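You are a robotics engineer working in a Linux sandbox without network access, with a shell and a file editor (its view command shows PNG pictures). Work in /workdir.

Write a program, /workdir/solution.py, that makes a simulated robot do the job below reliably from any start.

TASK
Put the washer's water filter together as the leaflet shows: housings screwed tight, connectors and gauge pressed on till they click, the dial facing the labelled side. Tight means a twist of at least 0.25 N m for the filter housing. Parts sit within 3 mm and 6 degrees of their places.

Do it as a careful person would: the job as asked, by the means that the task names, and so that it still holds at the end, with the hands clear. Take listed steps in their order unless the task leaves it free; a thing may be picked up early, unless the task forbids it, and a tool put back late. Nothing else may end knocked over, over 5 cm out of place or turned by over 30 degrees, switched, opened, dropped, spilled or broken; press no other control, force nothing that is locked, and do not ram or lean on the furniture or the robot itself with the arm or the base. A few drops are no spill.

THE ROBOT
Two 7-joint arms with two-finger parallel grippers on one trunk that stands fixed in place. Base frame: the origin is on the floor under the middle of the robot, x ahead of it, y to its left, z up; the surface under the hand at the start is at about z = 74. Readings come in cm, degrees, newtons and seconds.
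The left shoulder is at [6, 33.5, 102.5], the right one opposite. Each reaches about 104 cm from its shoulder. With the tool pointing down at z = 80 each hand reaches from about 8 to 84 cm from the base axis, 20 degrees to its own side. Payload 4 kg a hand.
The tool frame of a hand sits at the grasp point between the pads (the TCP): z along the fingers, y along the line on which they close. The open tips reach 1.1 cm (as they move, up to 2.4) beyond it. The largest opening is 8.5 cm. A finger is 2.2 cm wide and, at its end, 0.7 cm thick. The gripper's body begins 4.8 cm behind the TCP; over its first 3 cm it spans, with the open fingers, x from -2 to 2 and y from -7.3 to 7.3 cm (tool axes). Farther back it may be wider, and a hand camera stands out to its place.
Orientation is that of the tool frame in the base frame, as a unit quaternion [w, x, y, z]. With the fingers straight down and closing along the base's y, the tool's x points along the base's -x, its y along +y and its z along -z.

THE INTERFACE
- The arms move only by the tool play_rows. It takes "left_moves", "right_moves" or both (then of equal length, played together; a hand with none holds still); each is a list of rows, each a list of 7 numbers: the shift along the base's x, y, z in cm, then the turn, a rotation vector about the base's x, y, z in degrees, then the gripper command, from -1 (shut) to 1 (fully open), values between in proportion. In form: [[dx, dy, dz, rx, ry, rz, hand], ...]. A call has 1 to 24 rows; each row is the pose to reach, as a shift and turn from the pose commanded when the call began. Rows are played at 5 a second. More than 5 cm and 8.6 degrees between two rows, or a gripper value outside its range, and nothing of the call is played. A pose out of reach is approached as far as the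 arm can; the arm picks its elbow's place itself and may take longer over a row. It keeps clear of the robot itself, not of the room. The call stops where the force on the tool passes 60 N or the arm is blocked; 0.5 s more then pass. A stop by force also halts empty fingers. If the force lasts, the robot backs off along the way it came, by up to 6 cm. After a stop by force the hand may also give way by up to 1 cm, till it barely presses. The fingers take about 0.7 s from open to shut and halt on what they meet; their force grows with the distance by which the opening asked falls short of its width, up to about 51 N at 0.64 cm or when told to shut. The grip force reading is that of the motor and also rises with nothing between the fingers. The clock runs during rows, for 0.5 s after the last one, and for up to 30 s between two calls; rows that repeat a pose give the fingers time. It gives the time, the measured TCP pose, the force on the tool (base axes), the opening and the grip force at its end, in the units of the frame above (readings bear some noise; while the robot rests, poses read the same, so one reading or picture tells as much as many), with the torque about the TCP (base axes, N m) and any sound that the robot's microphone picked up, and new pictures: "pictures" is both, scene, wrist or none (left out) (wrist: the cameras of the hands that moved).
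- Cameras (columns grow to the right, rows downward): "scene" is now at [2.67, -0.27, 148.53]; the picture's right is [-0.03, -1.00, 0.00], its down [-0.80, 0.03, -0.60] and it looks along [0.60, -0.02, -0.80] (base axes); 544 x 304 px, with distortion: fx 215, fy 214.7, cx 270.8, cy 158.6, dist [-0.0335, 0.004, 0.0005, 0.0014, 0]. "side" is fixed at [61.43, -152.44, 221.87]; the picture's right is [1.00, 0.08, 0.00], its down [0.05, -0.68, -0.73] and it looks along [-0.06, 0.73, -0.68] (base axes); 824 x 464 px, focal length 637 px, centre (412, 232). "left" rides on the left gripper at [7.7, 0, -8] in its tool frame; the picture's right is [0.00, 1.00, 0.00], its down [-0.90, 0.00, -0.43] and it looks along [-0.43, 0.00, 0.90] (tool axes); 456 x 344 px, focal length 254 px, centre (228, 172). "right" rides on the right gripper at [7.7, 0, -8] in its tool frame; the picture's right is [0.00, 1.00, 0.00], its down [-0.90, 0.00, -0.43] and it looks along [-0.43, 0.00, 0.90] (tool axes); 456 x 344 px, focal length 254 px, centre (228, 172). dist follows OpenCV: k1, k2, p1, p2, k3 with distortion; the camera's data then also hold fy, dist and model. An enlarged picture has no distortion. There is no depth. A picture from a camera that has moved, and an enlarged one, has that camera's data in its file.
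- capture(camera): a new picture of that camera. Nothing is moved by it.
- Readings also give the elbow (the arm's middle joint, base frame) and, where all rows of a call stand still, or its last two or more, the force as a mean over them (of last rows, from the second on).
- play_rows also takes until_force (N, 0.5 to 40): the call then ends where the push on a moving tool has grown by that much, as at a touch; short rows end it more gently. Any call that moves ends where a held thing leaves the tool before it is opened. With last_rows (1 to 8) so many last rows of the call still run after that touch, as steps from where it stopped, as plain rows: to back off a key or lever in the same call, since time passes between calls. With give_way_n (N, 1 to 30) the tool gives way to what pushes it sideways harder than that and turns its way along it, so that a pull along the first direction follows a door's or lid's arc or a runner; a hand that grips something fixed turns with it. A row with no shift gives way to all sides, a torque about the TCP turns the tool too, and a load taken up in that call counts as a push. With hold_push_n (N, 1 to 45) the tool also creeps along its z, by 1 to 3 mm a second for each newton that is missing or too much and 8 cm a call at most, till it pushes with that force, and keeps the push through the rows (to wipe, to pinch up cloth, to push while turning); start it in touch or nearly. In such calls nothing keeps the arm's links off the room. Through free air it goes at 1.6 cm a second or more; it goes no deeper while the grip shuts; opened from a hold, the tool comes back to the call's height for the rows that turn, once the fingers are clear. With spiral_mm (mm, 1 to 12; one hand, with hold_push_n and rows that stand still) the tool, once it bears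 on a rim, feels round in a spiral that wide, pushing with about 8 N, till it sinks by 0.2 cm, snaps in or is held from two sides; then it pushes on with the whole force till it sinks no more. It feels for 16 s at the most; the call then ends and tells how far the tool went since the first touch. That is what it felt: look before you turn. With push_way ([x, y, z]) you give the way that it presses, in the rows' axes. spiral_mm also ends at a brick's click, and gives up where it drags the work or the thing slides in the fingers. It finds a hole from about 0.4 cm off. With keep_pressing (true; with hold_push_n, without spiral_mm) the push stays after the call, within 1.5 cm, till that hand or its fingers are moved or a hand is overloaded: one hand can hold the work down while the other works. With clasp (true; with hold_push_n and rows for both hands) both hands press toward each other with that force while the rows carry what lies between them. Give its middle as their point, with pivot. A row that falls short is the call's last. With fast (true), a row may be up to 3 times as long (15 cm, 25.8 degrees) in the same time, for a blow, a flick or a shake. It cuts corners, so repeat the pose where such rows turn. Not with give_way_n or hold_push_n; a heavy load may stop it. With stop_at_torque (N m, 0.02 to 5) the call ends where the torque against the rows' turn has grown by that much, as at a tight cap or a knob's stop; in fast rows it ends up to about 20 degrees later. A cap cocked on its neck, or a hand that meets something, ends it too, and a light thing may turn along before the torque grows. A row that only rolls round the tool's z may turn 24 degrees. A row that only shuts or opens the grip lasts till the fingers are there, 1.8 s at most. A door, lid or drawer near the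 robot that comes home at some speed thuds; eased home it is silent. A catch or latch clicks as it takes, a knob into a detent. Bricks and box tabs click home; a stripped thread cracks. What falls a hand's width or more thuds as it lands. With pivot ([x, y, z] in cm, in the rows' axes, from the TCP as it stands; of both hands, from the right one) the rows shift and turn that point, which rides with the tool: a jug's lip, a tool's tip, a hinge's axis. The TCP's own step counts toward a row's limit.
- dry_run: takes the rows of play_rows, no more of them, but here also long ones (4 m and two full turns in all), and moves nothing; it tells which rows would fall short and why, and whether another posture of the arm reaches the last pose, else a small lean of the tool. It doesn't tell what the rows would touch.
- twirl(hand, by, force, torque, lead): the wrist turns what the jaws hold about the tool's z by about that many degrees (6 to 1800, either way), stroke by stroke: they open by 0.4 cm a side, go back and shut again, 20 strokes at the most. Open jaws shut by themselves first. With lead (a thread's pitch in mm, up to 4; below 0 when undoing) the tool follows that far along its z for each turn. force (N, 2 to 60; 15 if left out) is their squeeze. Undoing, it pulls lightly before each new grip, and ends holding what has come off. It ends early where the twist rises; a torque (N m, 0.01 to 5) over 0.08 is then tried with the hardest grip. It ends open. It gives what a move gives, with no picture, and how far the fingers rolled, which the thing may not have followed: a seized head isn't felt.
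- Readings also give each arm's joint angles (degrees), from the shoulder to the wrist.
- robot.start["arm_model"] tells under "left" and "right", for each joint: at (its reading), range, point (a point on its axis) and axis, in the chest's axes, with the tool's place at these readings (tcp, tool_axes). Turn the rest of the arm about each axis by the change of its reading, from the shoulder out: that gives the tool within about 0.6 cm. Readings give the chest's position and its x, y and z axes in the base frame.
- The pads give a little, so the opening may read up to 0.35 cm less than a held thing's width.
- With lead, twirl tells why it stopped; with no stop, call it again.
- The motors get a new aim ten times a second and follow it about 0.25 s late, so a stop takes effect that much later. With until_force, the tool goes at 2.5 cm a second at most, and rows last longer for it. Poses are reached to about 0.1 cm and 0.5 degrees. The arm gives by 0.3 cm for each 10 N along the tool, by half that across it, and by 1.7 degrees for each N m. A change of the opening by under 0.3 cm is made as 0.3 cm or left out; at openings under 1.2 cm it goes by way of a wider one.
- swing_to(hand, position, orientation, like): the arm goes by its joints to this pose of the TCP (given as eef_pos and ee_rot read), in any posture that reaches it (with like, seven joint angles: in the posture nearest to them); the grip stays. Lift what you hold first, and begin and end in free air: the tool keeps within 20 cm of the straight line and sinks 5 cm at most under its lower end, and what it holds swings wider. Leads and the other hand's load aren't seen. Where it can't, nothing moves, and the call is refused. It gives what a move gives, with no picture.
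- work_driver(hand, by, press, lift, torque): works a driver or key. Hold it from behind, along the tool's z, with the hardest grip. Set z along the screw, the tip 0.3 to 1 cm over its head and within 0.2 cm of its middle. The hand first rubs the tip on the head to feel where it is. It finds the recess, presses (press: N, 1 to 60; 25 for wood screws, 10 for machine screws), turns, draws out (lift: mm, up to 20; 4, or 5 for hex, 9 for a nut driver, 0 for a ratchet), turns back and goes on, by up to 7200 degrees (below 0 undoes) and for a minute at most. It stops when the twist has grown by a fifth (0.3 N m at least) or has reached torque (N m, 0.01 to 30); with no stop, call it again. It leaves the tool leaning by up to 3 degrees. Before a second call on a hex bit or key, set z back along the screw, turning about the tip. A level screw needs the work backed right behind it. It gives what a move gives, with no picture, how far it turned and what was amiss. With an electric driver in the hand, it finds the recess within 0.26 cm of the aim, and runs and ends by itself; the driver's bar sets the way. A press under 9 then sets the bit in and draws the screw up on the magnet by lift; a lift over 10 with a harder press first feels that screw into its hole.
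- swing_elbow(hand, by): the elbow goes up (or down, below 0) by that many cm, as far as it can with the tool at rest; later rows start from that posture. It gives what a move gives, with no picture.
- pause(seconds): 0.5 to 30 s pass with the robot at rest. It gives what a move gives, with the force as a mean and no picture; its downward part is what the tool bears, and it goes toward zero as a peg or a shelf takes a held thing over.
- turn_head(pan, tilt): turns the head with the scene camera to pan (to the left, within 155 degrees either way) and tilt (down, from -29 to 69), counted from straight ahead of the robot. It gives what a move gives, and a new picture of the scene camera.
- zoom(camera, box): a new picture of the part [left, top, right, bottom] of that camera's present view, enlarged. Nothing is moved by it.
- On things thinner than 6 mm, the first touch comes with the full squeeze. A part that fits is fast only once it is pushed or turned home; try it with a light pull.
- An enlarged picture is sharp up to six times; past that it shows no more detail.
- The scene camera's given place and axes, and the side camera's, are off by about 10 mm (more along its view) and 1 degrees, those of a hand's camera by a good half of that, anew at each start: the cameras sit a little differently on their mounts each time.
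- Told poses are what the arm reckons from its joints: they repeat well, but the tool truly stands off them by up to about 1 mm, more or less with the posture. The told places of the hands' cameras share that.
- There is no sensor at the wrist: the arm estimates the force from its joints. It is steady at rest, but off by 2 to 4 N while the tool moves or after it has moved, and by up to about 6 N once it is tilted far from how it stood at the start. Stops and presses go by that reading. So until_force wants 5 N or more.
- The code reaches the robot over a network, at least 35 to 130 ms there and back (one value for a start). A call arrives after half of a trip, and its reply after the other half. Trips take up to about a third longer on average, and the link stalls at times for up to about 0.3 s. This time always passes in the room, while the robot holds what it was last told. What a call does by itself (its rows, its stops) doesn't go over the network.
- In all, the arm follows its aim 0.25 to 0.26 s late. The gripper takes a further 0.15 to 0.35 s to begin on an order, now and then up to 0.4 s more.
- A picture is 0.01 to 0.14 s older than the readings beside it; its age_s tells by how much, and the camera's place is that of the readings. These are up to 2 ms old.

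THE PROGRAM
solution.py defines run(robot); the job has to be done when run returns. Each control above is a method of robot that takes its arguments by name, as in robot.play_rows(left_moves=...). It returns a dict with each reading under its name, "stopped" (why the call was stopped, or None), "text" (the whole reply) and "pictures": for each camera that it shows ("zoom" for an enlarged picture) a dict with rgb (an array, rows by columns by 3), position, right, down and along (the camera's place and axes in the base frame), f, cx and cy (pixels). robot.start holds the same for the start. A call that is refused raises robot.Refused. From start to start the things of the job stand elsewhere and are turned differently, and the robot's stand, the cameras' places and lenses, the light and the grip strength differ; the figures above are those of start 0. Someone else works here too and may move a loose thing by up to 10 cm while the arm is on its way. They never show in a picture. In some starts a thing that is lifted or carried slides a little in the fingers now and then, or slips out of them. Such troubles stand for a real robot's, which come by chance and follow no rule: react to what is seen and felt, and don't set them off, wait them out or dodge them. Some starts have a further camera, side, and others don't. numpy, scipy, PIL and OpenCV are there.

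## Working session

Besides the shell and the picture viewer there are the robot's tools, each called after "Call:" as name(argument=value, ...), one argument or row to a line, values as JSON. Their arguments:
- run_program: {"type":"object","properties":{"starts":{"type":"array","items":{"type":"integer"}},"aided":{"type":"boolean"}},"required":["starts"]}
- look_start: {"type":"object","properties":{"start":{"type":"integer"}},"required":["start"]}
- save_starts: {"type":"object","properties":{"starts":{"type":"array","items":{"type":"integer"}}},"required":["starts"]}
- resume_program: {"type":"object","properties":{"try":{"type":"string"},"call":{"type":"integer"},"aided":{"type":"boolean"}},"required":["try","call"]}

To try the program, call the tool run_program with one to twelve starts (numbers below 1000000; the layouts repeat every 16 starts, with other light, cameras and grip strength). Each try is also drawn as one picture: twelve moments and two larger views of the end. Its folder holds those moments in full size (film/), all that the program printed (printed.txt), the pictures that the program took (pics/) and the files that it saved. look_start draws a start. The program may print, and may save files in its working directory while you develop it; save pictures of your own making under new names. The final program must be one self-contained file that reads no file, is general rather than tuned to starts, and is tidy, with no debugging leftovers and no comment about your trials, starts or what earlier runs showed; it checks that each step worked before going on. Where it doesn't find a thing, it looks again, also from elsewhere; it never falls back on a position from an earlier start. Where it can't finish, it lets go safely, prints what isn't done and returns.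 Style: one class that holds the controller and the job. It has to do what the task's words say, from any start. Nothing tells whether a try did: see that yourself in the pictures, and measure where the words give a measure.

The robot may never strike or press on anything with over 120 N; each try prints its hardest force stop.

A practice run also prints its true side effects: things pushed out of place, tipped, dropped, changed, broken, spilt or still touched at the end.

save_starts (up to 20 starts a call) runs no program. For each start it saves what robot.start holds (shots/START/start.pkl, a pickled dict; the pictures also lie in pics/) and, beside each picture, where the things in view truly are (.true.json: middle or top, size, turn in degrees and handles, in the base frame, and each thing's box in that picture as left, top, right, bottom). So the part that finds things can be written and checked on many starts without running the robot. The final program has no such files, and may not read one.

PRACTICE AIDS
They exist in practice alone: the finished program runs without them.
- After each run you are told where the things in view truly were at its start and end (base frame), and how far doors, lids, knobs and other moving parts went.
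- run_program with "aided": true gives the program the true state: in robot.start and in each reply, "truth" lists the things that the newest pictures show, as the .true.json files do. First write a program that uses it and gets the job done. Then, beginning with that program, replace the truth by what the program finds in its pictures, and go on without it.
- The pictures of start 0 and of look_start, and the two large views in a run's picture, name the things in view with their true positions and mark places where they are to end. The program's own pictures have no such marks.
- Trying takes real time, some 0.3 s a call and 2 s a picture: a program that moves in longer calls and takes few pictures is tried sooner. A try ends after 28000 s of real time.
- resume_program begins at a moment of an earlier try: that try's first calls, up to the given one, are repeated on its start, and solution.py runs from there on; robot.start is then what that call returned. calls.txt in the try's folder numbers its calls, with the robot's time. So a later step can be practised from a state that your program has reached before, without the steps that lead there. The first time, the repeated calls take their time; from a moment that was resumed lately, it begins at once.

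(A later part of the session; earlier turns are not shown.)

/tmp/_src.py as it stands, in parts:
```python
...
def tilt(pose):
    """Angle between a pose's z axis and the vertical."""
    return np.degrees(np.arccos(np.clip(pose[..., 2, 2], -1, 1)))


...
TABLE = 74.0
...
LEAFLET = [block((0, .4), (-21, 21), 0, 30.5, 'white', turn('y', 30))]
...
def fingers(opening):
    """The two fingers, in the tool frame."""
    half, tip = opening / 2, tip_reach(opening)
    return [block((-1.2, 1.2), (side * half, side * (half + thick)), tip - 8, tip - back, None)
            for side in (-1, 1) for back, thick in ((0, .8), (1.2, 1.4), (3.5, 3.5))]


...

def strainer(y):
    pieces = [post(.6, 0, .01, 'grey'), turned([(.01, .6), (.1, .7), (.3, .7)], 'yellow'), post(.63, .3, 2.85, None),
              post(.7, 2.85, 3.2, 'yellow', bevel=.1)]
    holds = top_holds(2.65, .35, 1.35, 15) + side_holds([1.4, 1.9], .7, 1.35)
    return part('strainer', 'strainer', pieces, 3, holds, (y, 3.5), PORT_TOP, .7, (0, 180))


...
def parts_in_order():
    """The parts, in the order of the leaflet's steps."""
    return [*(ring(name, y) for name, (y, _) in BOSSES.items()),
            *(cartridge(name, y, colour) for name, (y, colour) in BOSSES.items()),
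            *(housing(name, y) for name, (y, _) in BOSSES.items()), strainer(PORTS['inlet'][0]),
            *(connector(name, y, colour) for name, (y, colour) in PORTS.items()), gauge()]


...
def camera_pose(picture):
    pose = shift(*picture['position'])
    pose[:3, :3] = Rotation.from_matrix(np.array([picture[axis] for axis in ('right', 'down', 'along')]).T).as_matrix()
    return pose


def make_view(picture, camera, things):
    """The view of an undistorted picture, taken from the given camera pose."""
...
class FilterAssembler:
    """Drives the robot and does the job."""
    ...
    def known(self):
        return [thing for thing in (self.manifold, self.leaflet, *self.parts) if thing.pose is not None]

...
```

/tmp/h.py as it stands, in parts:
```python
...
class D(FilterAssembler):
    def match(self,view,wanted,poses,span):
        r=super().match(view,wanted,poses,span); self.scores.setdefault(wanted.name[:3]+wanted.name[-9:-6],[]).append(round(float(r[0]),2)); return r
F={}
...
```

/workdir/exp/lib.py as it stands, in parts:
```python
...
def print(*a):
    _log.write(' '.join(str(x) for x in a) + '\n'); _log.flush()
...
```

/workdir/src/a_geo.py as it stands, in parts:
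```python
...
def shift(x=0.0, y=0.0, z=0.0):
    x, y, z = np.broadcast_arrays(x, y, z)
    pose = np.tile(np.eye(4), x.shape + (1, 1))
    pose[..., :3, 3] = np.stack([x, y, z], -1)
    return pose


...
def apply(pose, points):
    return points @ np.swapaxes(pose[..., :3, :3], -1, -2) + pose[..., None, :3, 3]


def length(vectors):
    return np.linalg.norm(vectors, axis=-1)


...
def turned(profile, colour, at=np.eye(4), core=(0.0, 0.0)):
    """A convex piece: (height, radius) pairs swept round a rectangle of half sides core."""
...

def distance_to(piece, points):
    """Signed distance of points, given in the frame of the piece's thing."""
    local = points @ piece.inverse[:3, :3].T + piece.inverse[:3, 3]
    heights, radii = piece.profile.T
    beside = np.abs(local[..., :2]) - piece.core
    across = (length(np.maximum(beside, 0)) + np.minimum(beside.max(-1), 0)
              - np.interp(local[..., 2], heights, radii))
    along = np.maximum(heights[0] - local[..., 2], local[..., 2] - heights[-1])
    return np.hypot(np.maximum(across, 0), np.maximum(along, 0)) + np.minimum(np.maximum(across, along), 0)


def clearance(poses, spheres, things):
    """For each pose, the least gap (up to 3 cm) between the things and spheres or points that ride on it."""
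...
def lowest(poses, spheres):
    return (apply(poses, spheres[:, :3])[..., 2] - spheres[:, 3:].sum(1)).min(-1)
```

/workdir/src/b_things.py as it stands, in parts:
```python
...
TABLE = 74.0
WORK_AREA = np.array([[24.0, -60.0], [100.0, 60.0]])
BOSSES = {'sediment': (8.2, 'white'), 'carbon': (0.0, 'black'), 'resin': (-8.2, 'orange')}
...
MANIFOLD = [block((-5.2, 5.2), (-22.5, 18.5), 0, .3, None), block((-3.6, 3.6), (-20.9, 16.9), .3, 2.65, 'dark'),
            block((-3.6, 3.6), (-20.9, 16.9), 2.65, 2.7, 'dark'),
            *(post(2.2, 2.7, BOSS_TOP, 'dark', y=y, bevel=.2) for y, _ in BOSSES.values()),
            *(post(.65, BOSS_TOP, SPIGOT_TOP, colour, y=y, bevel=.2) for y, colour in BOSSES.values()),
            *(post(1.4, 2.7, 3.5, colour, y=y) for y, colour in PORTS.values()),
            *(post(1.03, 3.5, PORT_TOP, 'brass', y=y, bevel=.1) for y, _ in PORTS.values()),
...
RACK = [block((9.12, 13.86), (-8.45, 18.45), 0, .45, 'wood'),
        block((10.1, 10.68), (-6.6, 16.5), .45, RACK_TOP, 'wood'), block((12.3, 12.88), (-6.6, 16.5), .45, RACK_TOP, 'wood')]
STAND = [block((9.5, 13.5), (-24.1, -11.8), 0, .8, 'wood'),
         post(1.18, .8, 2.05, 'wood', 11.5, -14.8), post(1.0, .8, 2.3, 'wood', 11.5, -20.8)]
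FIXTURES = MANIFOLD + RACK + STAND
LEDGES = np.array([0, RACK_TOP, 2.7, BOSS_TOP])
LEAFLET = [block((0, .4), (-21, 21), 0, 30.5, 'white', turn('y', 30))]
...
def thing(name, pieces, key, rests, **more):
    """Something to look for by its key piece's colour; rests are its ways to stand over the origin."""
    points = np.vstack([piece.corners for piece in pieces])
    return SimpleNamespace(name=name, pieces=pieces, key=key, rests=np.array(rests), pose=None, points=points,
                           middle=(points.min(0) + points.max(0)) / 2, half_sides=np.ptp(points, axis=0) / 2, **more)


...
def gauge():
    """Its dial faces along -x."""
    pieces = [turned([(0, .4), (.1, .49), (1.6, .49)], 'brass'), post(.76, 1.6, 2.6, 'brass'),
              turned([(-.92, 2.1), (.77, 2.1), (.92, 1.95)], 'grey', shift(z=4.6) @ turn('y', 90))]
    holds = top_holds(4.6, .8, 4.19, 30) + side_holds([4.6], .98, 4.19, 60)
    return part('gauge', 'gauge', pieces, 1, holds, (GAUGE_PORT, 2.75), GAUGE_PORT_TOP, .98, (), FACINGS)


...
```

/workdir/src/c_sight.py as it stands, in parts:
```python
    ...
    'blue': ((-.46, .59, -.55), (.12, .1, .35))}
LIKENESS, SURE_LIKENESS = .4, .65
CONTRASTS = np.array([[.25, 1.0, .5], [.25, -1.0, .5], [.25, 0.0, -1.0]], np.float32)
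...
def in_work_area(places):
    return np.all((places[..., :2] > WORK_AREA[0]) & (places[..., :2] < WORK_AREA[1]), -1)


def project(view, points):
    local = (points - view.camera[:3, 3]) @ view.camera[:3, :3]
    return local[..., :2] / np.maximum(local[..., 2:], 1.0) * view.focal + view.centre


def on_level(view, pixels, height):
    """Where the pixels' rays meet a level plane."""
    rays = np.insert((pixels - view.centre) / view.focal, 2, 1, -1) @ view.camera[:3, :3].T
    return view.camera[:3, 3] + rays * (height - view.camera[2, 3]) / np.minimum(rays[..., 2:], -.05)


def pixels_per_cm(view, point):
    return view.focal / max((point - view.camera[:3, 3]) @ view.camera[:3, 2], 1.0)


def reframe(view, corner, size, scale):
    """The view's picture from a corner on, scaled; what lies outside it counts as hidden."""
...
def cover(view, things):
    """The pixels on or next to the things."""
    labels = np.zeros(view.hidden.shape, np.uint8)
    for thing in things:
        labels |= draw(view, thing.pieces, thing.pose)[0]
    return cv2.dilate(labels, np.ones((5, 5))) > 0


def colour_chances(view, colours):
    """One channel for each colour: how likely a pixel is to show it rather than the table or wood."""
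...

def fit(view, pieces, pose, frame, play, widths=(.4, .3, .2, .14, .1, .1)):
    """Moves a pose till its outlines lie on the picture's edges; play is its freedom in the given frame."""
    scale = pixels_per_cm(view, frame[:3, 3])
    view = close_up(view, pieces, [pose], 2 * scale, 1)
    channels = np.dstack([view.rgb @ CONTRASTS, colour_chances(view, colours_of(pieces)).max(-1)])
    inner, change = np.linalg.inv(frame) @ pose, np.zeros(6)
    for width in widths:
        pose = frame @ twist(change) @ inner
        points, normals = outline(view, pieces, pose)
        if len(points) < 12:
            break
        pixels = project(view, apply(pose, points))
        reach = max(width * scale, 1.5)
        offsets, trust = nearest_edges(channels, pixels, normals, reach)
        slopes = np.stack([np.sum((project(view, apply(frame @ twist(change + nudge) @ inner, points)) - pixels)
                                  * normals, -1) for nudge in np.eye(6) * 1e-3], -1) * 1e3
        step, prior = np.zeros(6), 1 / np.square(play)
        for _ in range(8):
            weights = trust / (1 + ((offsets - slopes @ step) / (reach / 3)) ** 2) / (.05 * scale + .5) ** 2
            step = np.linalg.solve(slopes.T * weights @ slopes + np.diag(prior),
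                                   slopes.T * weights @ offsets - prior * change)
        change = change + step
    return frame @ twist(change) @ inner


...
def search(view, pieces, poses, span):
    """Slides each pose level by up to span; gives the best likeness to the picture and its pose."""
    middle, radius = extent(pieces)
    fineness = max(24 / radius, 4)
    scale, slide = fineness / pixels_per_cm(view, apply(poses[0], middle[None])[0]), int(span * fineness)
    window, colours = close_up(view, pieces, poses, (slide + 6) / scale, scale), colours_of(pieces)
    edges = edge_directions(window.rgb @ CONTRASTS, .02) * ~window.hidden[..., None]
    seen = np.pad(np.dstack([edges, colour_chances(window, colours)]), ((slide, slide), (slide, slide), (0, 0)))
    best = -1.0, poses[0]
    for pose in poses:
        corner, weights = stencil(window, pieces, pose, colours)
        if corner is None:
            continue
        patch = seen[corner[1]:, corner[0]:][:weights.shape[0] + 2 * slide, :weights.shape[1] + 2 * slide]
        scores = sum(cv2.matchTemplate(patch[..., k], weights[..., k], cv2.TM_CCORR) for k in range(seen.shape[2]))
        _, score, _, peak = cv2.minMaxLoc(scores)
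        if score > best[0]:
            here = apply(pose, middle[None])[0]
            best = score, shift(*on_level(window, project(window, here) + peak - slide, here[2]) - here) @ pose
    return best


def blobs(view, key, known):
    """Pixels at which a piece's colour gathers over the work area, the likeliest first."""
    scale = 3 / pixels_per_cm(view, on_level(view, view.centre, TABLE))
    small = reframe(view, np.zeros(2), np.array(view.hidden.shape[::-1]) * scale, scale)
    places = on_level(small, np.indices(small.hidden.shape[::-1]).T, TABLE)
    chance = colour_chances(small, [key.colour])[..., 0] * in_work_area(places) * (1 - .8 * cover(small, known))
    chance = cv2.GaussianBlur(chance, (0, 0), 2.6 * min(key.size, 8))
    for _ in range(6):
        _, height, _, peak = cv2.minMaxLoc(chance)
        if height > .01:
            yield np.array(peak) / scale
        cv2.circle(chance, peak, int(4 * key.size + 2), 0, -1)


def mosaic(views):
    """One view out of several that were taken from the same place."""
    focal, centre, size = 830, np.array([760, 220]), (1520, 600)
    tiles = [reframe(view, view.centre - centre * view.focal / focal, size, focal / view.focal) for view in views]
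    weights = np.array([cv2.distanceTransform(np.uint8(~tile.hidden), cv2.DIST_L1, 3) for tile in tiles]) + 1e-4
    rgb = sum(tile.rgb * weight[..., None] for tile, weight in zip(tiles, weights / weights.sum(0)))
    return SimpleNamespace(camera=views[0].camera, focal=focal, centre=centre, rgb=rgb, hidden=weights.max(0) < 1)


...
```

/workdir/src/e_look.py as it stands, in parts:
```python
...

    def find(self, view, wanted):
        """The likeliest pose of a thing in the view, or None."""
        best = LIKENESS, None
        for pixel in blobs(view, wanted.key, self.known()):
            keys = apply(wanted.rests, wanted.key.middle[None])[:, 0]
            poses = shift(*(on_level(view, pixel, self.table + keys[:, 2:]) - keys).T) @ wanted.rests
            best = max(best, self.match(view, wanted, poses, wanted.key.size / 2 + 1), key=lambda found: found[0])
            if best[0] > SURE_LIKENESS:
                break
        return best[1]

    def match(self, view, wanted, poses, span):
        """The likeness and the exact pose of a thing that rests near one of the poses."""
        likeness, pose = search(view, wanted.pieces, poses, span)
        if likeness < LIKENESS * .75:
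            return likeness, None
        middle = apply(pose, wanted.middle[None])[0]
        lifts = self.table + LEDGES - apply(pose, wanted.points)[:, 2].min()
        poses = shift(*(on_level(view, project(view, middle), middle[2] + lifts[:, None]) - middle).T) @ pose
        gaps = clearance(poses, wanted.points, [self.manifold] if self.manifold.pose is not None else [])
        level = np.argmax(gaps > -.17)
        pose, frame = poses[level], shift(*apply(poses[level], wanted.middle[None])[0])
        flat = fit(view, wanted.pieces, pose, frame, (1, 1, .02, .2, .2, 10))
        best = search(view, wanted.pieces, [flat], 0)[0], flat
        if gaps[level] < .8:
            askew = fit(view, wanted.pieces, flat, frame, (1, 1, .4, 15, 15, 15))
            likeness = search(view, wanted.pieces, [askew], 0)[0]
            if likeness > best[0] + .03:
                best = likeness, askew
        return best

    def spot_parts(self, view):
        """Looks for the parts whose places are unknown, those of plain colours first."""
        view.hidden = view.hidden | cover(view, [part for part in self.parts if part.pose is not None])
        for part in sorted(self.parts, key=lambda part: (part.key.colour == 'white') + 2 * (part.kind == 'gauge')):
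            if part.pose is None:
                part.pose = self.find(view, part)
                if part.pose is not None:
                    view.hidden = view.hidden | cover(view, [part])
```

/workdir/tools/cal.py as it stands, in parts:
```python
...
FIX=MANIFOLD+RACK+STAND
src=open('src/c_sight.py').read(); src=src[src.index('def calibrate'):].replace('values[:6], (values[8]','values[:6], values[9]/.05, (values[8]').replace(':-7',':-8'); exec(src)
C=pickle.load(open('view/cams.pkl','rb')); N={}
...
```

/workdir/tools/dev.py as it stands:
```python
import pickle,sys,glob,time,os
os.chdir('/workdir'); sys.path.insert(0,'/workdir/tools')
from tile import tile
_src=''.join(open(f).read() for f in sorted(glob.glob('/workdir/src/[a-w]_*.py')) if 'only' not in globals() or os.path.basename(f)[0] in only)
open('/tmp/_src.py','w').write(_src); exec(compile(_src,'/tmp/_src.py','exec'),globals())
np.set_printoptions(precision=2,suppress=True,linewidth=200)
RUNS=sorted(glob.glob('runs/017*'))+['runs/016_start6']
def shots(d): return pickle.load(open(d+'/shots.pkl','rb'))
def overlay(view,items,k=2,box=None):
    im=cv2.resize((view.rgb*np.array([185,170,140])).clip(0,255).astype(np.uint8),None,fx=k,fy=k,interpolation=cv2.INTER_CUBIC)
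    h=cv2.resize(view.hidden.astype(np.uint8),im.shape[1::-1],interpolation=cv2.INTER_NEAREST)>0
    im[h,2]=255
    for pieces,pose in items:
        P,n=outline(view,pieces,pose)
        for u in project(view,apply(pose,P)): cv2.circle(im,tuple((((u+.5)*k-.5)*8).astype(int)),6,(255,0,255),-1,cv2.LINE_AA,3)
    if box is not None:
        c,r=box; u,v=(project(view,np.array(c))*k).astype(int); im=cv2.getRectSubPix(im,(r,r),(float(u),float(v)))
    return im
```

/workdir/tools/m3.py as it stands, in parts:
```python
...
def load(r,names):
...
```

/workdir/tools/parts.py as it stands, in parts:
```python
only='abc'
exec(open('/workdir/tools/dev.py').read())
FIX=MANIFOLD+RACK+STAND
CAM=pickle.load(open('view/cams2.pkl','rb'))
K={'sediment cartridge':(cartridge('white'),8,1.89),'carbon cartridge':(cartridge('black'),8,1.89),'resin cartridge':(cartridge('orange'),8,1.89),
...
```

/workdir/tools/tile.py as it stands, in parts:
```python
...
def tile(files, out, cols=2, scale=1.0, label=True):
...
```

View /workdir/view/a.png

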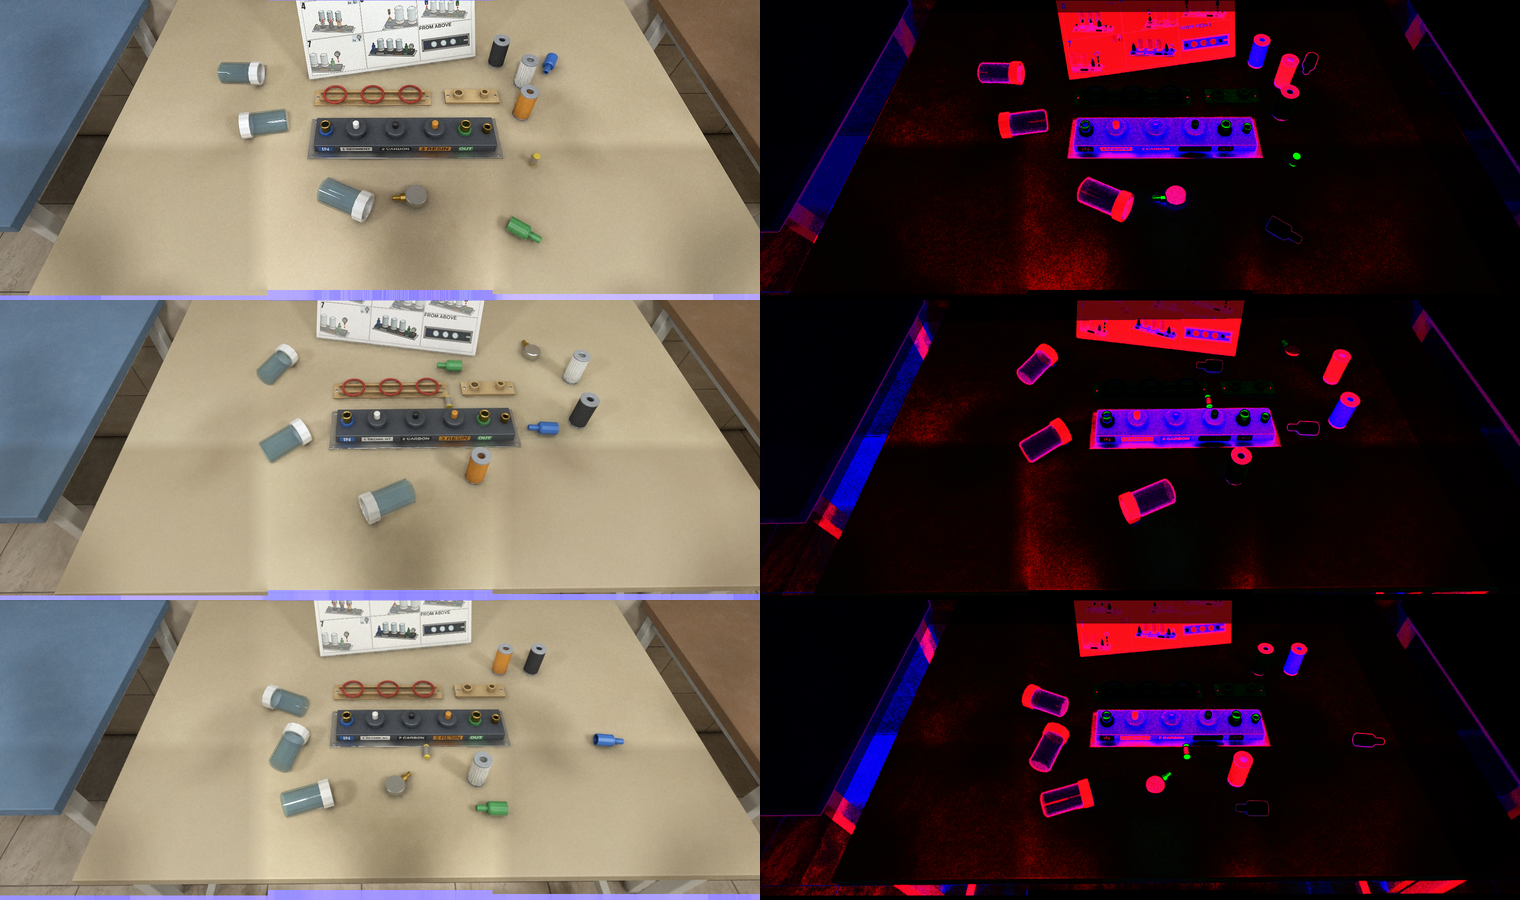

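```bash
cd /workdir; python - <<'E'
s=open('src/c_sight.py').read()
old=s[s.index("def blobs("):s.index("def mosaic(")]
new='''def blobs(view, wanted, known):
    """Pixels at which the colour of a thing's key piece gathers over the work area, the likeliest first."""
    fineness = min(3, 15 / wanted.key.size)
    scale, size = fineness / pixels_per_cm(view, on_level(view, view.centre, TABLE)), fineness * wanted.key.size
    small = reframe(view, np.zeros(2), np.array(view.hidden.shape[::-1]) * scale, scale)
    places = on_level(small, np.indices(small.hidden.shape[::-1]).T, TABLE + wanted.middle[2])
    chance = colour_chances(small, [wanted.key.colour])[..., 0] ** 2
    weights = in_work_area(places) * (1 - .8 * cover(small, known))
    heights = cv2.GaussianBlur(chance * weights, (0, 0), .85 * size)
    heights -= .7 * cv2.GaussianBlur(chance * weights, (0, 0), 1.7 * size)
    for _ in range(8):
        _, height, _, peak = cv2.minMaxLoc(heights)
        if height > .005:
            yield np.array(peak) / scale
        cv2.circle(heights, peak, int(1.3 * size + 2), 0, -1)


'''
s=s.replace(old,new)
s=s.replace('''def fit(view, pieces, pose, frame, play, widths=(.4, .3, .2, .14, .1, .1)):''','''def fit(view, pieces, pose, frame, play, widest=.4):''')
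s=s.replace("    for width in widths:\n","    for width in np.geomspace(widest, widest / 4, 6):\n")
open('src/c_sight.py','w').write(s)
s=open('src/e_look.py').read()
s=s.replace("blobs(view, wanted.key, self.known())","blobs(view, wanted, self.known())")
s=s.replace("(1, 1, .02, .2, .2, 10))","(1, 1, .02, .2, .2, 10), max(.4, wanted.key.size / 12))")
open('src/e_look.py','w').write(s)
E
time python /tmp/h.py 1
```

```text
runs/017_start16 times 0.4 1.9 leaflet [77.11 -2.09 74.11  0.03 -0.44 10.62]
    []
    {'leal': [0.15, 0.67], 'carcar': [0.36, 0.43, 0.36, 1.05], 'gau': [0.82]}
runs/017_start17 times 0.7 1.6 leaflet [78.33 17.24 74.13  0.1  -0.22 16.61]
    []
    {'leal': [0.22, 0.35, 0.56, 0.25], 'strst': [0.8], 'gau': [0.74]}
runs/017_start18 times 0.7 2.5 leaflet [102.57  -3.89  74.19   0.01  -0.01  -0.15]
    []
    {'leal': [0.26, 0.43, 0.29, 0.24], 'carcar': [0.33, 0.37, 0.34, 1.03], 'strst': [0.66], 'sedcar': [0.53, 0.47, 0.41, 0.46, 0.49, 0.26, 1.02], 'gau': [0.78]}
runs/017_start19 times 0.7 2.3 leaflet [97.24 -1.01 74.2   0.36  0.11  3.87]
    []
    {'leal': [0.24, 0.46, 0.32, 0.28], 'sedcar': [0.43, 0.47, 0.46, 0.41, 0.47, 0.51, 1.03], 'gau': [0.81]}
runs/017_start20 times 0.4 2.4 leaflet [80.06 12.12 74.15  0.42 -0.2  -2.78]
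    ['gauge [-0.49  0.02  0.57]']
    {'leal': [0.18, 0.98], 'strst': [0.36, 0.59, 0.33, 0.37, 0.29, 0.31, 0.43, 0.61], 'gau': [0.77]}
runs/017_start23 times 0.7 1.6 leaflet [84.96 -5.34 74.17  0.2  -0.07  5.39]
    []
    {'leal': [0.18, 0.55, 0.27, 0.28], 'strst': [0.8]}
runs/017_start24 times 0.4 2.2 leaflet [86.67 -6.92 74.15  0.05 -0.13 -0.14]
    ['sediment cartridge [ 1.96 -0.84 -2.11]']
    {'leal': [0.24, 0.87], 'inlcon': [0.52, 0.45, 0.35, 0.35, 0.45, 0.31, 0.44, 0.45], 'sedcar': [0.54, 0.82], 'gau': [0.73]}
runs/017_start25 times 0.7 2.1 leaflet [87.18  7.01 74.16  0.17 -0.17 -7.44]
    []
    {'leal': [0.5, 0.3, 0.17, 0.13], 'carcar': [0.44, 0.44, 0.34, 1.04], 'strst': [0.81], 'sedcar': [0.56, 1.01], 'gau': [0.84]}
runs/017_start26 times 0.4 1.6 leaflet [87.8   6.02 74.15 -0.09 -0.18  8.15]
    []
    {'leal': [0.25, 0.92], 'gau': [0.79]}
runs/017_start28 times 0.4 1.8 leaflet [81.63 -1.66 74.16 -0.17 -0.19 -1.94]
    []
    {'leal': [0.24, 0.92], 'carcar': [0.38, 0.38, 1.02], 'strst': [0.84], 'gau': [0.81]}
runs/017_start29 times 0.7 2.8 leaflet [102.27   5.2   74.2   -0.05   0.08  -1.46]
    []
    {'leal': [0.23, 0.49, 0.25, 0.29], 'rescar': [0.82], 'sedcar': [0.46, 0.49, 0.57, 0.34, 0.5, 0.97], 'gau': [0.64, 0.56, 0.49, 0.45, 0.52, 0.52, 0.45, 0.49]}
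runs/017_start31 times 0.7 2.6 leaflet None
    []
    {'leal': [0.24, 0.39, 0.21, 0.29], 'carcar': [0.44, 0.37, 0.43, 1.04], 'strst': [0.79], 'sedcar': [0.48, 0.46, 0.45, 0.32, 0.58, 0.5, 1.0], 'gau': [0.81]}
runs/016_start6 times 0.4 1.6 leaflet [82.02  0.85 74.16  0.1  -0.3  -0.14]
    []
    {'leal': [0.23, 0.93]}
real	0m38.318s
user	0m37.364s
sys	0m0.428s
```

```bash
cd /workdir; python - <<'E'
s=open('src/b_things.py').read()
s=s.replace("[100.0, 60.0]","[112.0, 60.0]")
s=s.replace("turned([(-.92, 2.1), (.77, 2.1), (.92, 1.95)], 'grey', shift","turned([(-.92, 2.1), (.77, 2.1), (.92, 1.95)], None, shift")
open('src/b_things.py','w').write(s)
s=open('src/e_look.py').read()
old=s[s.index("    def find(self"):s.index("    def spot_parts(")]
new='''    def find(self, view, wanted, expected=None):
        """The likeliest pose of a resting thing in the view, or None."""
        leads = [(pixel, self.table) for pixel in blobs(view, wanted, self.known())]
        if expected is not None:
            leads.insert(0, (project(view, place(expected, wanted.key.middle)), lowest(expected, wanted.points)))
        keys, best = place(wanted.rests, wanted.key.middle), (LIKENESS, None)
        for pixel, level in leads:
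            for span in (wanted.key.size / 2 + 1, wanted.key.size / 4 + .5):
                poses = shift(*(on_level(view, pixel, level + keys[:, 2:]) - keys).T) @ wanted.rests
                likeness, pose = search(view, wanted.pieces, poses, span)
                pixel = project(view, place(pose, wanted.key.middle))
            if likeness > LIKENESS * .7:
                best = max(best, self.refine(view, wanted, pose), key=lambda found: found[0])
            if best[0] > SURE_LIKENESS:
                break
        return best[1]

    def refine(self, view, wanted, pose):
        """Sets a roughly known pose on the table or on the fixture under it; gives its likeness and exact pose."""
        middle = place(pose, wanted.middle)
        heights = middle[2] + self.table + LEDGES[:, None] - lowest(pose, wanted.points)
        places = on_level(view, project(view, middle), heights)
        poses = shift(*(places - middle).T) @ pose
        gaps = clearance(poses, wanted.points, [self.manifold] if self.manifold.pose is not None else [])
        level = np.argmax(gaps > -.17)
        frame = shift(*places[level])
        flat = fit(view, wanted.pieces, poses[level], frame, (1, 1, .02, .2, .2, 10), max(.4, wanted.key.size / 12))
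        best = search(view, wanted.pieces, [flat], 0)[0], flat
        if gaps[level] < .8:
            askew = fit(view, wanted.pieces, flat, frame, (1, 1, .4, 15, 15, 15))
            likeness = search(view, wanted.pieces, [askew], 0)[0]
            if likeness > best[0] + .03:
                best = likeness, askew
        return best

'''
s=s.replace(old,new)
open('src/e_look.py','w').write(s)
s=open('src/a_geo.py').read()
s=s.replace('''def length(vectors):''','''def place(pose, point):
    return pose[..., :3, :3] @ point + pose[..., :3, 3]


def length(vectors):''')
open('src/a_geo.py','w').write(s)
s=open('src/c_sight.py').read()
s=s.replace("apply(poses[0], middle[None])[0]","place(poses[0], middle)").replace("apply(pose, middle[None])[0]","place(pose, middle)")
s=s.replace("LIKENESS, SURE_LIKENESS = .4, .65","LIKENESS, SURE_LIKENESS = .5, .72")
open('src/c_sight.py','w').write(s)
s=open('/tmp/h.py').read()
s=s.replace("def match(self,view,wanted,poses,span):","def refine(self,view,wanted,pose):").replace("super().match(view,wanted,poses,span)","super().refine(view,wanted,pose)")
open('/tmp/h.py','w').write(s)
E
time python /tmp/h.py
```

```text
runs/017_start16 times 0.3 2.9 leaflet [77.15 -3.1  74.13 -0.5  -0.46  9.65]
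    []
    {'carcar': [0.35, 0.43, 0.36, 1.05], 'gau': [0.83]}
runs/017_start17 times 0.3 2.3 leaflet [79.3  13.38 74.15 -0.41 -0.44 15.49]
    []
    {'strst': [0.8], 'gau': [0.74]}
runs/017_start18 times 0.3 4.1 leaflet [88.02 -4.33 74.17  0.53 -0.25 -9.74]
    []
    {'carcar': [0.34, 0.37, 0.34, 1.03], 'strst': [0.66, 0.33, 0.45, 0.39], 'gau': [0.78]}
runs/017_start19 times 1.2 3.5 leaflet None
    ['sediment cartridge [23.89 21.13 -2.11]']
    {'leal': [0.46, 0.44], 'sedcar': [0.41, 0.51, 0.37, 0.41, 0.4, 0.36, 0.46, 0.32], 'gau': [0.81]}
runs/017_start20 times 0.3 3.5 leaflet [79.96 12.08 74.15  0.63 -0.33 -1.97]
    ['gauge [-0.59  0.04  0.66]']
    {'strst': [0.34, 0.59, 0.37, 0.43, 0.59], 'gau': [0.76]}
runs/017_start23 times 0.3 2.3 leaflet [84.65 -1.89 74.17 -0.36 -0.27  3.62]
    []
    {'strst': [0.8]}
runs/017_start24 times 0.3 3.3 leaflet [86.47 -6.67 74.18 -0.3  -0.22 -0.83]
    ['sediment cartridge [ 1.96 -0.84 -2.11]']
    {'inlcon': [0.45, 0.45, 0.43, 0.44, 0.48, 0.52, 0.52, 0.45], 'sedcar': [0.54, 0.83], 'gau': [0.73]}
runs/017_start25 times 0.3 2.9 leaflet [86.36  2.06 74.15  0.24 -0.22 -6.9 ]
    []
    {'carcar': [0.44, 0.44, 0.34, 1.04], 'strst': [0.81], 'gau': [0.84]}
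runs/017_start26 times 0.3 2.2 leaflet [87.78  6.02 74.15 -0.09 -0.18  8.14]
    []
    {'gau': [0.79]}
runs/017_start28 times 0.3 2.7 leaflet [81.62 -1.75 74.16 -0.02 -0.33 -1.67]
    []
    {'carcar': [0.38, 0.38, 1.02], 'strst': [0.84], 'gau': [0.81]}
runs/017_start29 times 0.3 3.3 leaflet [86.09  2.45 74.16  0.14 -0.16 -2.  ]
    []
    {'rescar': [0.82], 'gau': [0.64, 0.55, 0.49, 0.43, 0.47, 0.5, 0.45, 0.49]}
runs/017_start31 times 0.3 2.9 leaflet [88.21 -5.93 74.15 -0.26 -0.23  7.02]
    []
    {'carcar': [0.43, 0.36, 0.43, 1.04], 'strst': [0.79], 'gau': [0.81]}
runs/016_start6 times 0.3 2.3 leaflet [82.02  0.84 74.16  0.11 -0.31 -0.15]
    []
    {}
real	0m47.260s
user	0m46.079s
sys	0m0.456s
```

```bash
cd /workdir; cat > /tmp/h3.py <<'E'
only='abcde'
exec(open('/workdir/tools/dev.py').read())
V=pickle.load(open('view/heads.pkl','rb')); F=pickle.load(open('view/found.pkl','rb'))
out=[]; P=parts_in_order()
for d in (RUNS[0],RUNS[1],RUNS[3]):
    v,M,truth,err=V[d]; s=shots(d)[7]
    A=FilterAssembler(SimpleNamespace(start={})); A.manifold.pose=M
    w=make_view(s,camera_pose(s)@err,A.known())
    im=overlay(w,[(LEAFLET,F[d][1])] if F[d][1] is not None else [],1)
    for k,px in enumerate(blobs(w,A.leaflet,A.known())): cv2.putText(im,str(k),tuple(px.astype(int)),0,.7,(255,0,0),2)
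    out.append(im)
d=RUNS[6]; v=V[d][0]
out.append(overlay(v,[(P[k].pieces,F[d][k+2]) for k in (3,10)],3,(F[d][5][:3,3],300)))
print(search(v,P[3].pieces,[shift(*[t for t in V[d][2] if 'sedim' in t['name']][0]['centre'][:2],74)],1)[0])
tile(out,'view/a.png',2,1)
E
python /tmp/h3.py
```

```text
0.9675371050834656
```

View /workdir/view/a.png

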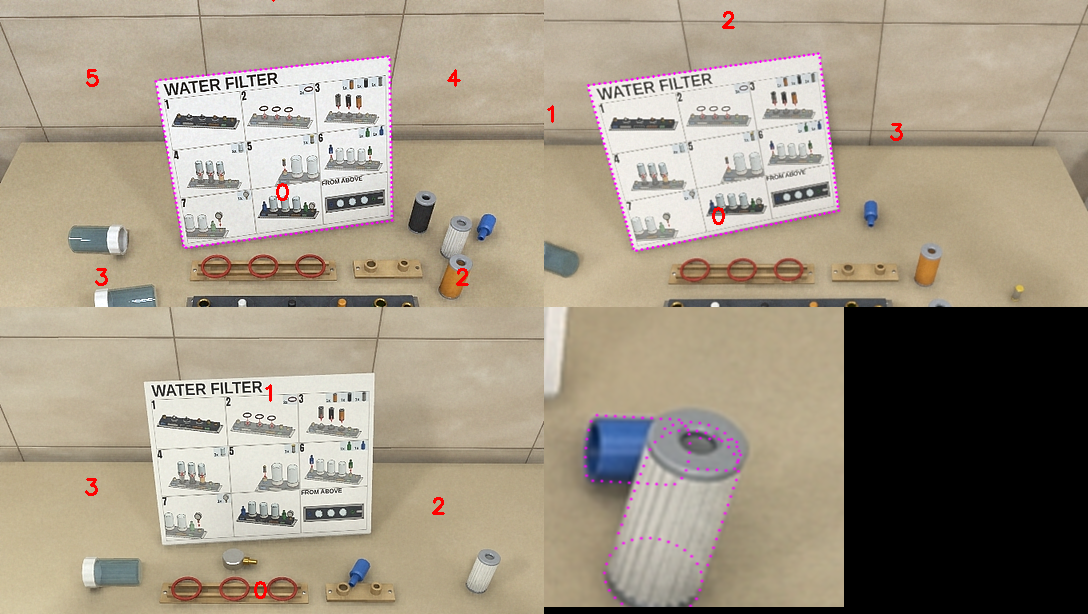

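```bash
cd /workdir; python - <<'E'
s=open('src/c_sight.py').read()
old=s[s.index("    weights = in_work_area(places)"):s.index("    for _ in range(8):\n        _, height")]
new='''    chance *= in_work_area(places) * (1 - .8 * cover(small, known))
    near, far = (cv2.GaussianBlur(chance, (0, 0), k * size, borderType=cv2.BORDER_CONSTANT) for k in (.85, 1.7))
    heights = near - .7 * far
'''
s=s.replace(old,new)
open('src/c_sight.py','w').write(s)
s=open('src/e_look.py').read()
s=s.replace("def find(self, view, wanted, expected=None):","def find(self, view, wanted, expected=None, least=LIKENESS):").replace("(LIKENESS, None)\n","(least, None)\n").replace("if likeness > LIKENESS * .7:","if likeness > least * .7:").replace("if best[0] > SURE_LIKENESS:","if best[0] > SURE_LIKENESS + .1:")
s=s[:s.index("    def spot_parts(")]+'''    def spot_parts(self, view):
        """Looks for the parts whose places are unknown; the plainly seen ones then mask what they hide."""
        view.hidden |= cover(view, [part for part in self.parts if part.pose is not None])
        for least in (SURE_LIKENESS, LIKENESS):
            for part in self.parts:
                if part.pose is None:
                    part.pose = self.find(view, part, least=least)
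                    view.hidden |= cover(view, [part] if part.pose is not None else [])
'''
open('src/e_look.py','w').write(s)
E
time python /tmp/h.py
```

```text
runs/017_start16 times 0.4 2.7 leaflet [77.15 -3.1  74.13 -0.5  -0.46  9.65]
    []
    {'gau': [0.83]}
runs/017_start17 times 0.3 4.5 leaflet [79.3  13.38 74.15 -0.41 -0.44 15.48]
    []
    {'strst': [0.8, 0.82], 'gau': [0.74, 0.74, 0.61, 0.48]}
runs/017_start18 times 0.3 6.1 leaflet [88.02 -4.33 74.17  0.54 -0.25 -9.74]
    []
    {'strst': [0.66, 0.66, 0.33, 0.45, 0.39], 'gau': [0.78, 0.53, 0.52, 0.49, 0.53]}
runs/017_start19 times 0.3 3.2 leaflet [81.59  1.04 74.14 -0.2  -0.32  4.51]
    []
    {'gau': [0.81, 0.47, 0.53, 0.49, 0.49]}
runs/017_start20 times 0.3 5.6 leaflet [79.96 12.08 74.15  0.63 -0.33 -1.97]
    ['gauge [-0.59  0.04  0.66]']
    {'strst': [0.59, 0.59, 0.34, 0.59, 0.53, 0.43, 0.59], 'gau': [0.76, 0.55, 0.54, 0.42, 0.5]}
runs/017_start23 times 0.3 3.5 leaflet [84.65 -1.89 74.17 -0.36 -0.27  3.62]
    []
    {'sedcar': [0.51, 0.95], 'strst': [0.8, 0.8, 0.81, 0.81]}
runs/017_start24 times 0.3 3.2 leaflet [86.47 -6.67 74.18 -0.3  -0.22 -0.84]
    []
    {'gau': [0.73, 0.55, 0.45, 0.53, 0.59, 0.46]}
runs/017_start25 times 0.3 4.0 leaflet [86.36  2.06 74.15  0.24 -0.22 -6.9 ]
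    []
    {'strst': [0.81, 0.81, 0.8], 'gau': [0.84]}
runs/017_start26 times 0.3 3.3 leaflet [87.77  6.02 74.15 -0.09 -0.18  8.15]
    []
    {'gau': [0.79, 0.54, 0.79, 0.51, 0.48, 0.53, 0.44]}
runs/017_start28 times 0.3 3.3 leaflet [81.62 -1.75 74.16 -0.01 -0.32 -1.63]
    []
    {'strst': [0.84], 'gau': [0.81, 0.58, 0.51, 0.5, 0.5]}
runs/017_start29 times 0.3 4.3 leaflet [86.09  2.45 74.16  0.14 -0.16 -2.  ]
    []
    {'rescar': [0.82], 'gau': [0.64, 0.55, 0.49, 0.47, 0.5, 0.45, 0.49, 0.64, 0.55, 0.49, 0.43, 0.47, 0.5, 0.45, 0.49]}
runs/017_start31 times 0.3 4.6 leaflet [88.21 -5.93 74.15 -0.26 -0.23  7.03]
    []
    {'strst': [0.79, 0.78], 'gau': [0.81, 0.55, 0.81, 0.58, 0.48]}
runs/016_start6 times 0.3 2.1 leaflet [82.02  0.84 74.16  0.11 -0.31 -0.14]
    []
    {}
real	0m58.401s
user	0m57.137s
sys	0m0.483s
```

```bash
cd /workdir; python - <<'E'
s=open('src/e_look.py').read()
s=s.replace("if best[0] > SURE_LIKENESS + .1:","if best[0] > SURE_LIKENESS:")
open('src/e_look.py','w').write(s)
E
cat > /tmp/h4.py <<'E'
only='abcde'
exec(open('/workdir/tools/dev.py').read())
V=pickle.load(open('view/heads.pkl','rb')); F=pickle.load(open('view/found.pkl','rb')); C=pickle.load(open('view/cams2.pkl','rb'))
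class D(FilterAssembler):
    def refine(self,view,wanted,pose):
        r=super().refine(view,wanted,pose); self.scores.append(round(float(r[0]),2)); return r
out=[];E={}
for d in RUNS:
    S=shots(d); A=D(SimpleNamespace(start={}))
    for t,p in zip((A.manifold,A.leaflet,*A.parts),F[d]): t.pose=p
    for s in S:
        if s['name']!='full': continue
        t=s['target']; h=s['cam']; A.scores=[]
        p=min(A.parts,key=lambda p:length(place(p.pose,p.middle)-t['centre']))
        own=SimpleNamespace(pieces=fingers(s[h+'_width']),pose=s[h+'_pose'])
        v=make_view(s,camera_pose(s)@C[d,h][0],[own]+A.known()); v.hidden=cover(v,[own])
        exp=p.pose; p.pose=None; t0=time.time()
        v.hidden|=cover(v,[q for q in A.parts if q.pose is not None])
        p.pose=A.find(v,p,exp)
        if p.pose is None: print(d,p.name,'MISSING',A.scores); p.pose=exp; continue
        e=place(p.pose,p.middle)-t['centre']; E.setdefault(p.kind,[]).append(np.r_[e,A.scores[0],time.time()-t0])
        if length(e)>.2 or len(A.scores)>1 or abs(tilt(p.pose)-t['tilt'])>2 or (p.kind=='strainer' and t['tilt']>0):
            print(d,p.name,e,A.scores,round(tilt(p.pose)),t['tilt'],p.pose[:3,2]); out.append(overlay(v,[(p.pieces,p.pose)],3,(t['centre'],330)))
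for k,e in E.items(): print(k,np.mean(e,0),np.std(e,0))
tile(out,'view/a.png',4,1)
E
python /tmp/h4.py
```

```text
runs/017_start16 sediment cartridge [-0.06  0.03  0.  ] [0.69, 0.69, 0.4, 0.69, 0.69, 0.32, 0.4, 0.35, 0.66] 0 0 [ 0. -0.  1.]
runs/017_start17 sediment cartridge [-0.07 -0.07 -0.  ] [0.68, 0.68, 0.35, 0.35, 0.68, 0.7] 0 0 [ 0. -0.  1.]
runs/017_start18 strainer [-0.02 -0.12 -0.  ] [0.62, 0.76] 90 90 [ 1.    0.02 -0.  ]
runs/017_start19 sediment cartridge [-0.06  0.04 -0.  ] [0.63, 0.63, 0.37, 0.33, 0.63, 0.38, 0.37, 0.35, 0.37] 0 0 [ 0. -0.  1.]
runs/017_start19 gauge [-0.02  0.03 -0.08] [0.71, 0.71, 0.71, 0.71, 0.39, 0.71, 0.71, 0.38] 90 90 [ 0.16  0.99 -0.  ]
runs/017_start20 strainer [-0.15  0.06 -0.  ] [0.72] 90 90 [-1.   -0.02  0.  ]
runs/017_start20 gauge [-0.14 -0.01  0.07] [0.66, 0.46, 0.75] 99 98 [ 0.96 -0.23 -0.15]
runs/017_start20 inlet connector [ 0.03 -0.08 -0.28] [1.02] 87 90 [-1.   -0.03  0.05]
runs/017_start23 sediment cartridge [ 0.03  0.08 -0.  ] [0.68, 0.68, 0.38, 0.37, 0.68, 0.68, 0.68] 0 0 [ 0. -0.  1.]
runs/017_start24 gauge [ 0.15 -0.12 -0.08] [0.7, 0.74] 90 90 [-0.49 -0.87 -0.  ]
runs/017_start28 housing of the sediment stage [-0.09 -0.07  0.02] [0.8] 90 92 [-0.99 -0.15  0.  ]
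runs/017_start28 housing of the resin stage [-0.09 -0.15  0.02] [0.72, 0.71, 0.53, 0.71, 0.38, 0.44, 0.75] 90 92 [ 0.24  0.97 -0.  ]
runs/017_start29 housing of the carbon stage [ 0.05 -0.04  0.02] [0.86] 90 92 [ 0.98 -0.19  0.  ]
runs/017_start29 gauge [-0.1   0.06 -0.18] [0.58, 0.57, 0.39, 0.57, 0.42, 0.58] 90 86 [0.37 0.93 0.  ]
runs/017_start31 strainer [-0.07 -0.02 -0.  ] [0.6, 0.33, 0.58, 0.59, 0.32, 0.33] 90 90 [-1.   -0.01 -0.  ]
runs/017_start31 sediment cartridge [ 0.01  0.06 -0.  ] [0.68, 0.68, 0.32, 0.28] 0 0 [0. 0. 1.]
gauge [ 0.   -0.   -0.08  0.79  0.29] [0.07 0.07 0.05 0.09 0.33]
housing [-0.   -0.01  0.02  0.86  0.2 ] [0.07 0.06 0.   0.05 0.13]
connector [-0.01  0.01 -0.03  1.03  0.13] [0.07 0.05 0.05 0.03 0.01]
cartridge [-0.    0.   -0.    0.91  0.33] [0.05 0.05 0.   0.1  0.43]
strainer [-0.01 -0.01 -0.    0.85  0.32] [0.08 0.06 0.   0.12 0.42]
```

View /workdir/view/a.png

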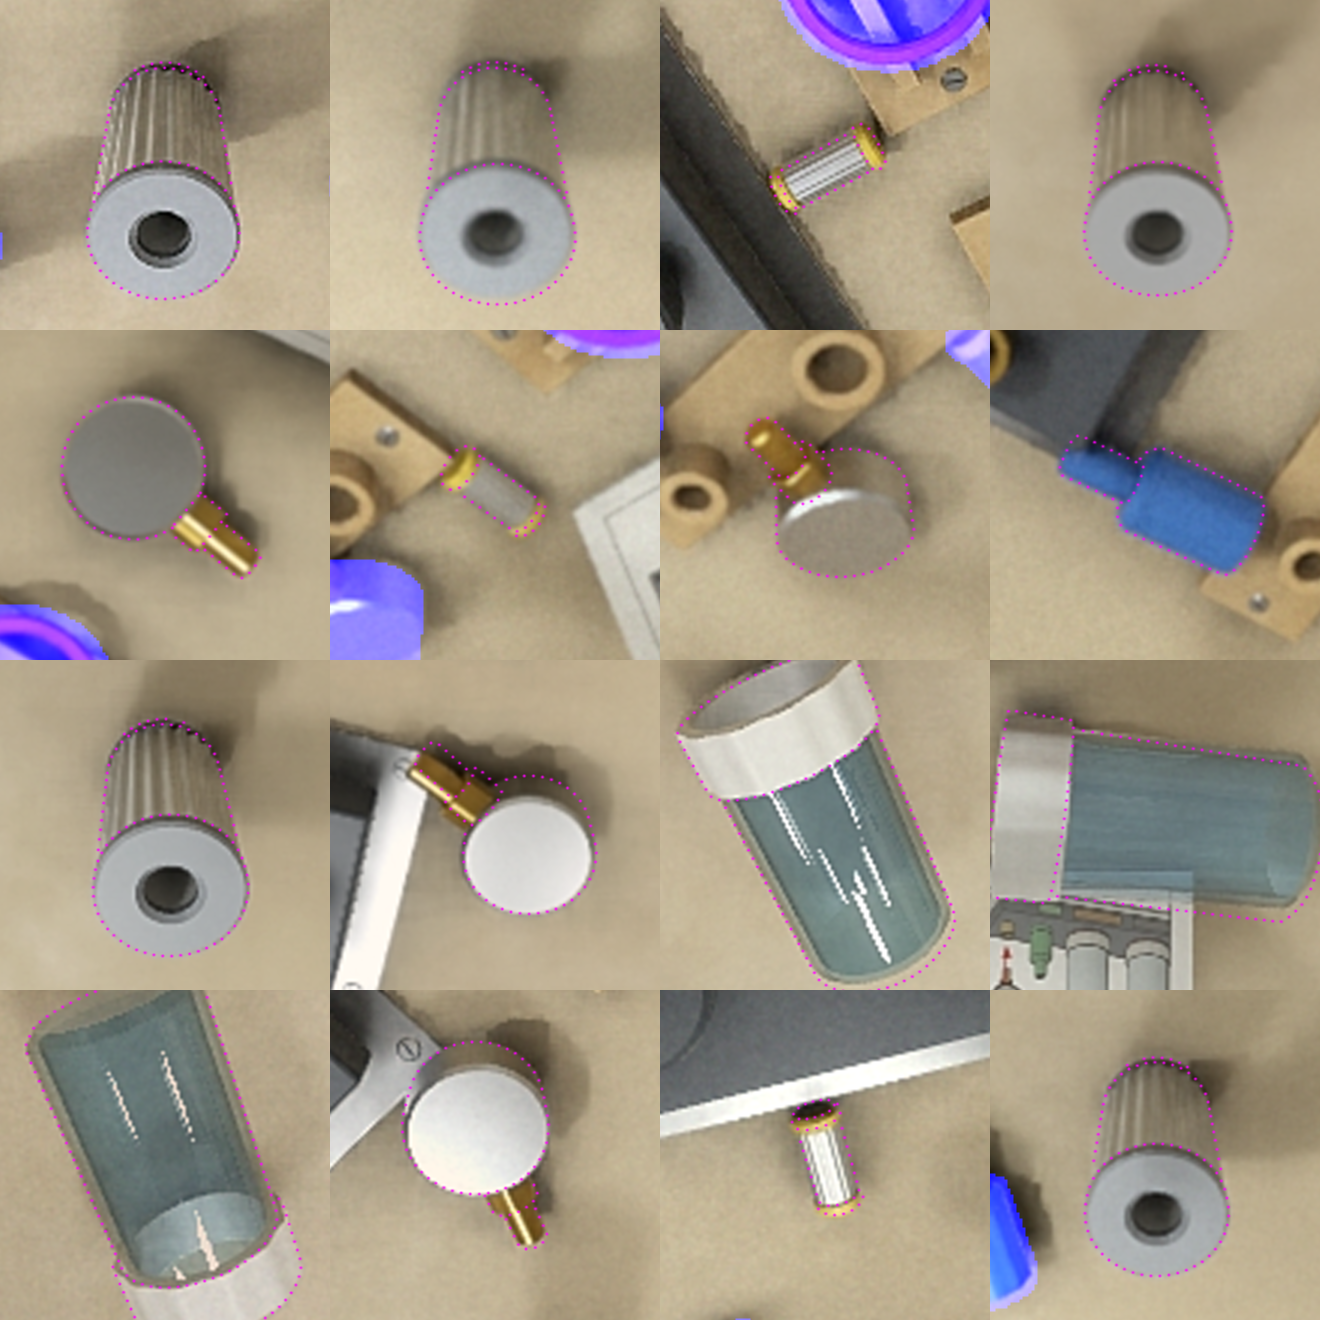

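```bash
cd /workdir; python - <<'E'
s=open('src/b_things.py').read()
s=s.replace("FIXTURES = MANIFOLD + RACK + STAND\n","FIXTURES = [grounded(piece) for piece in MANIFOLD + RACK + STAND]\n")
s=s.replace("turned([(-.92, 2.1), (.77, 2.1)","turned([(-1.0, 2.1), (.77, 2.1)")
open('src/b_things.py','w').write(s)
s=open('src/a_geo.py').read()
s=s.replace('''def distance_to(''','''def grounded(piece):
    """The piece, drawn as it is but solid down into the table."""
    piece.profile[0, 0] = -5
    return piece


def distance_to(''')
open('src/a_geo.py','w').write(s)
s=open('src/c_sight.py').read()
s=s.replace('''def pixels_per_cm(''','''def set_on(view, thing, pose, level):
    """The pose, slid along its line of sight till the thing's lowest point is on the level."""
    middle = place(pose, thing.middle)
    return shift(*on_level(view, project(view, middle), middle[2] + level - lowest(pose, thing.points)) - middle) @ pose


def pixels_per_cm(''')
open('src/c_sight.py','w').write(s)
s=open('src/e_look.py').read()
old=s[s.index("        middle = place(pose, wanted.middle)\n"):s.index("    def spot_parts(")]
new='''        fixtures = [] if self.manifold.pose is None else [self.manifold]
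        for level in self.table + LEDGES:
            flat = set_on(view, wanted, pose, level)
            frame = shift(*place(flat, wanted.middle))
            flat = fit(view, wanted.pieces, flat, frame, (1, 1, .02, .2, .2, 10), max(.4, wanted.key.size / 12))
            gap = clearance(flat, wanted.points, fixtures)
            if gap > -.24:
                break
        best = search(view, wanted.pieces, [flat], 0)[0], flat
        if gap < .8:
            askew = fit(view, wanted.pieces, flat, frame, (1, 1, .4, 15, 15, 15))
            if lowest(askew, wanted.points) < self.table + .4:
                askew = set_on(view, wanted, askew, self.table)
            likeness = search(view, wanted.pieces, [askew], 0)[0]
            if likeness > best[0] + .03:
                best = likeness, askew
        return best

'''
s=s.replace(old,new)
open('src/e_look.py','w').write(s)
E
cat > /tmp/h5.py <<'E'
only='abcde'
exec(open('/workdir/tools/dev.py').read())
V=pickle.load(open('view/heads.pkl','rb')); out=[]
for d in RUNS:
    if d[-2:] not in ('18','20','31','16'): continue
    S=shots(d)
    for s in S:
        if s['name']=='mesh strainer': out.append(s['rgb']); t=s['target']
    out.append(overlay(V[d][0],[],7,(t['centre'],344)))
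tile(out,'view/a.png',4,.8)
E
python /tmp/h5.py
```

```text
(no output)
```

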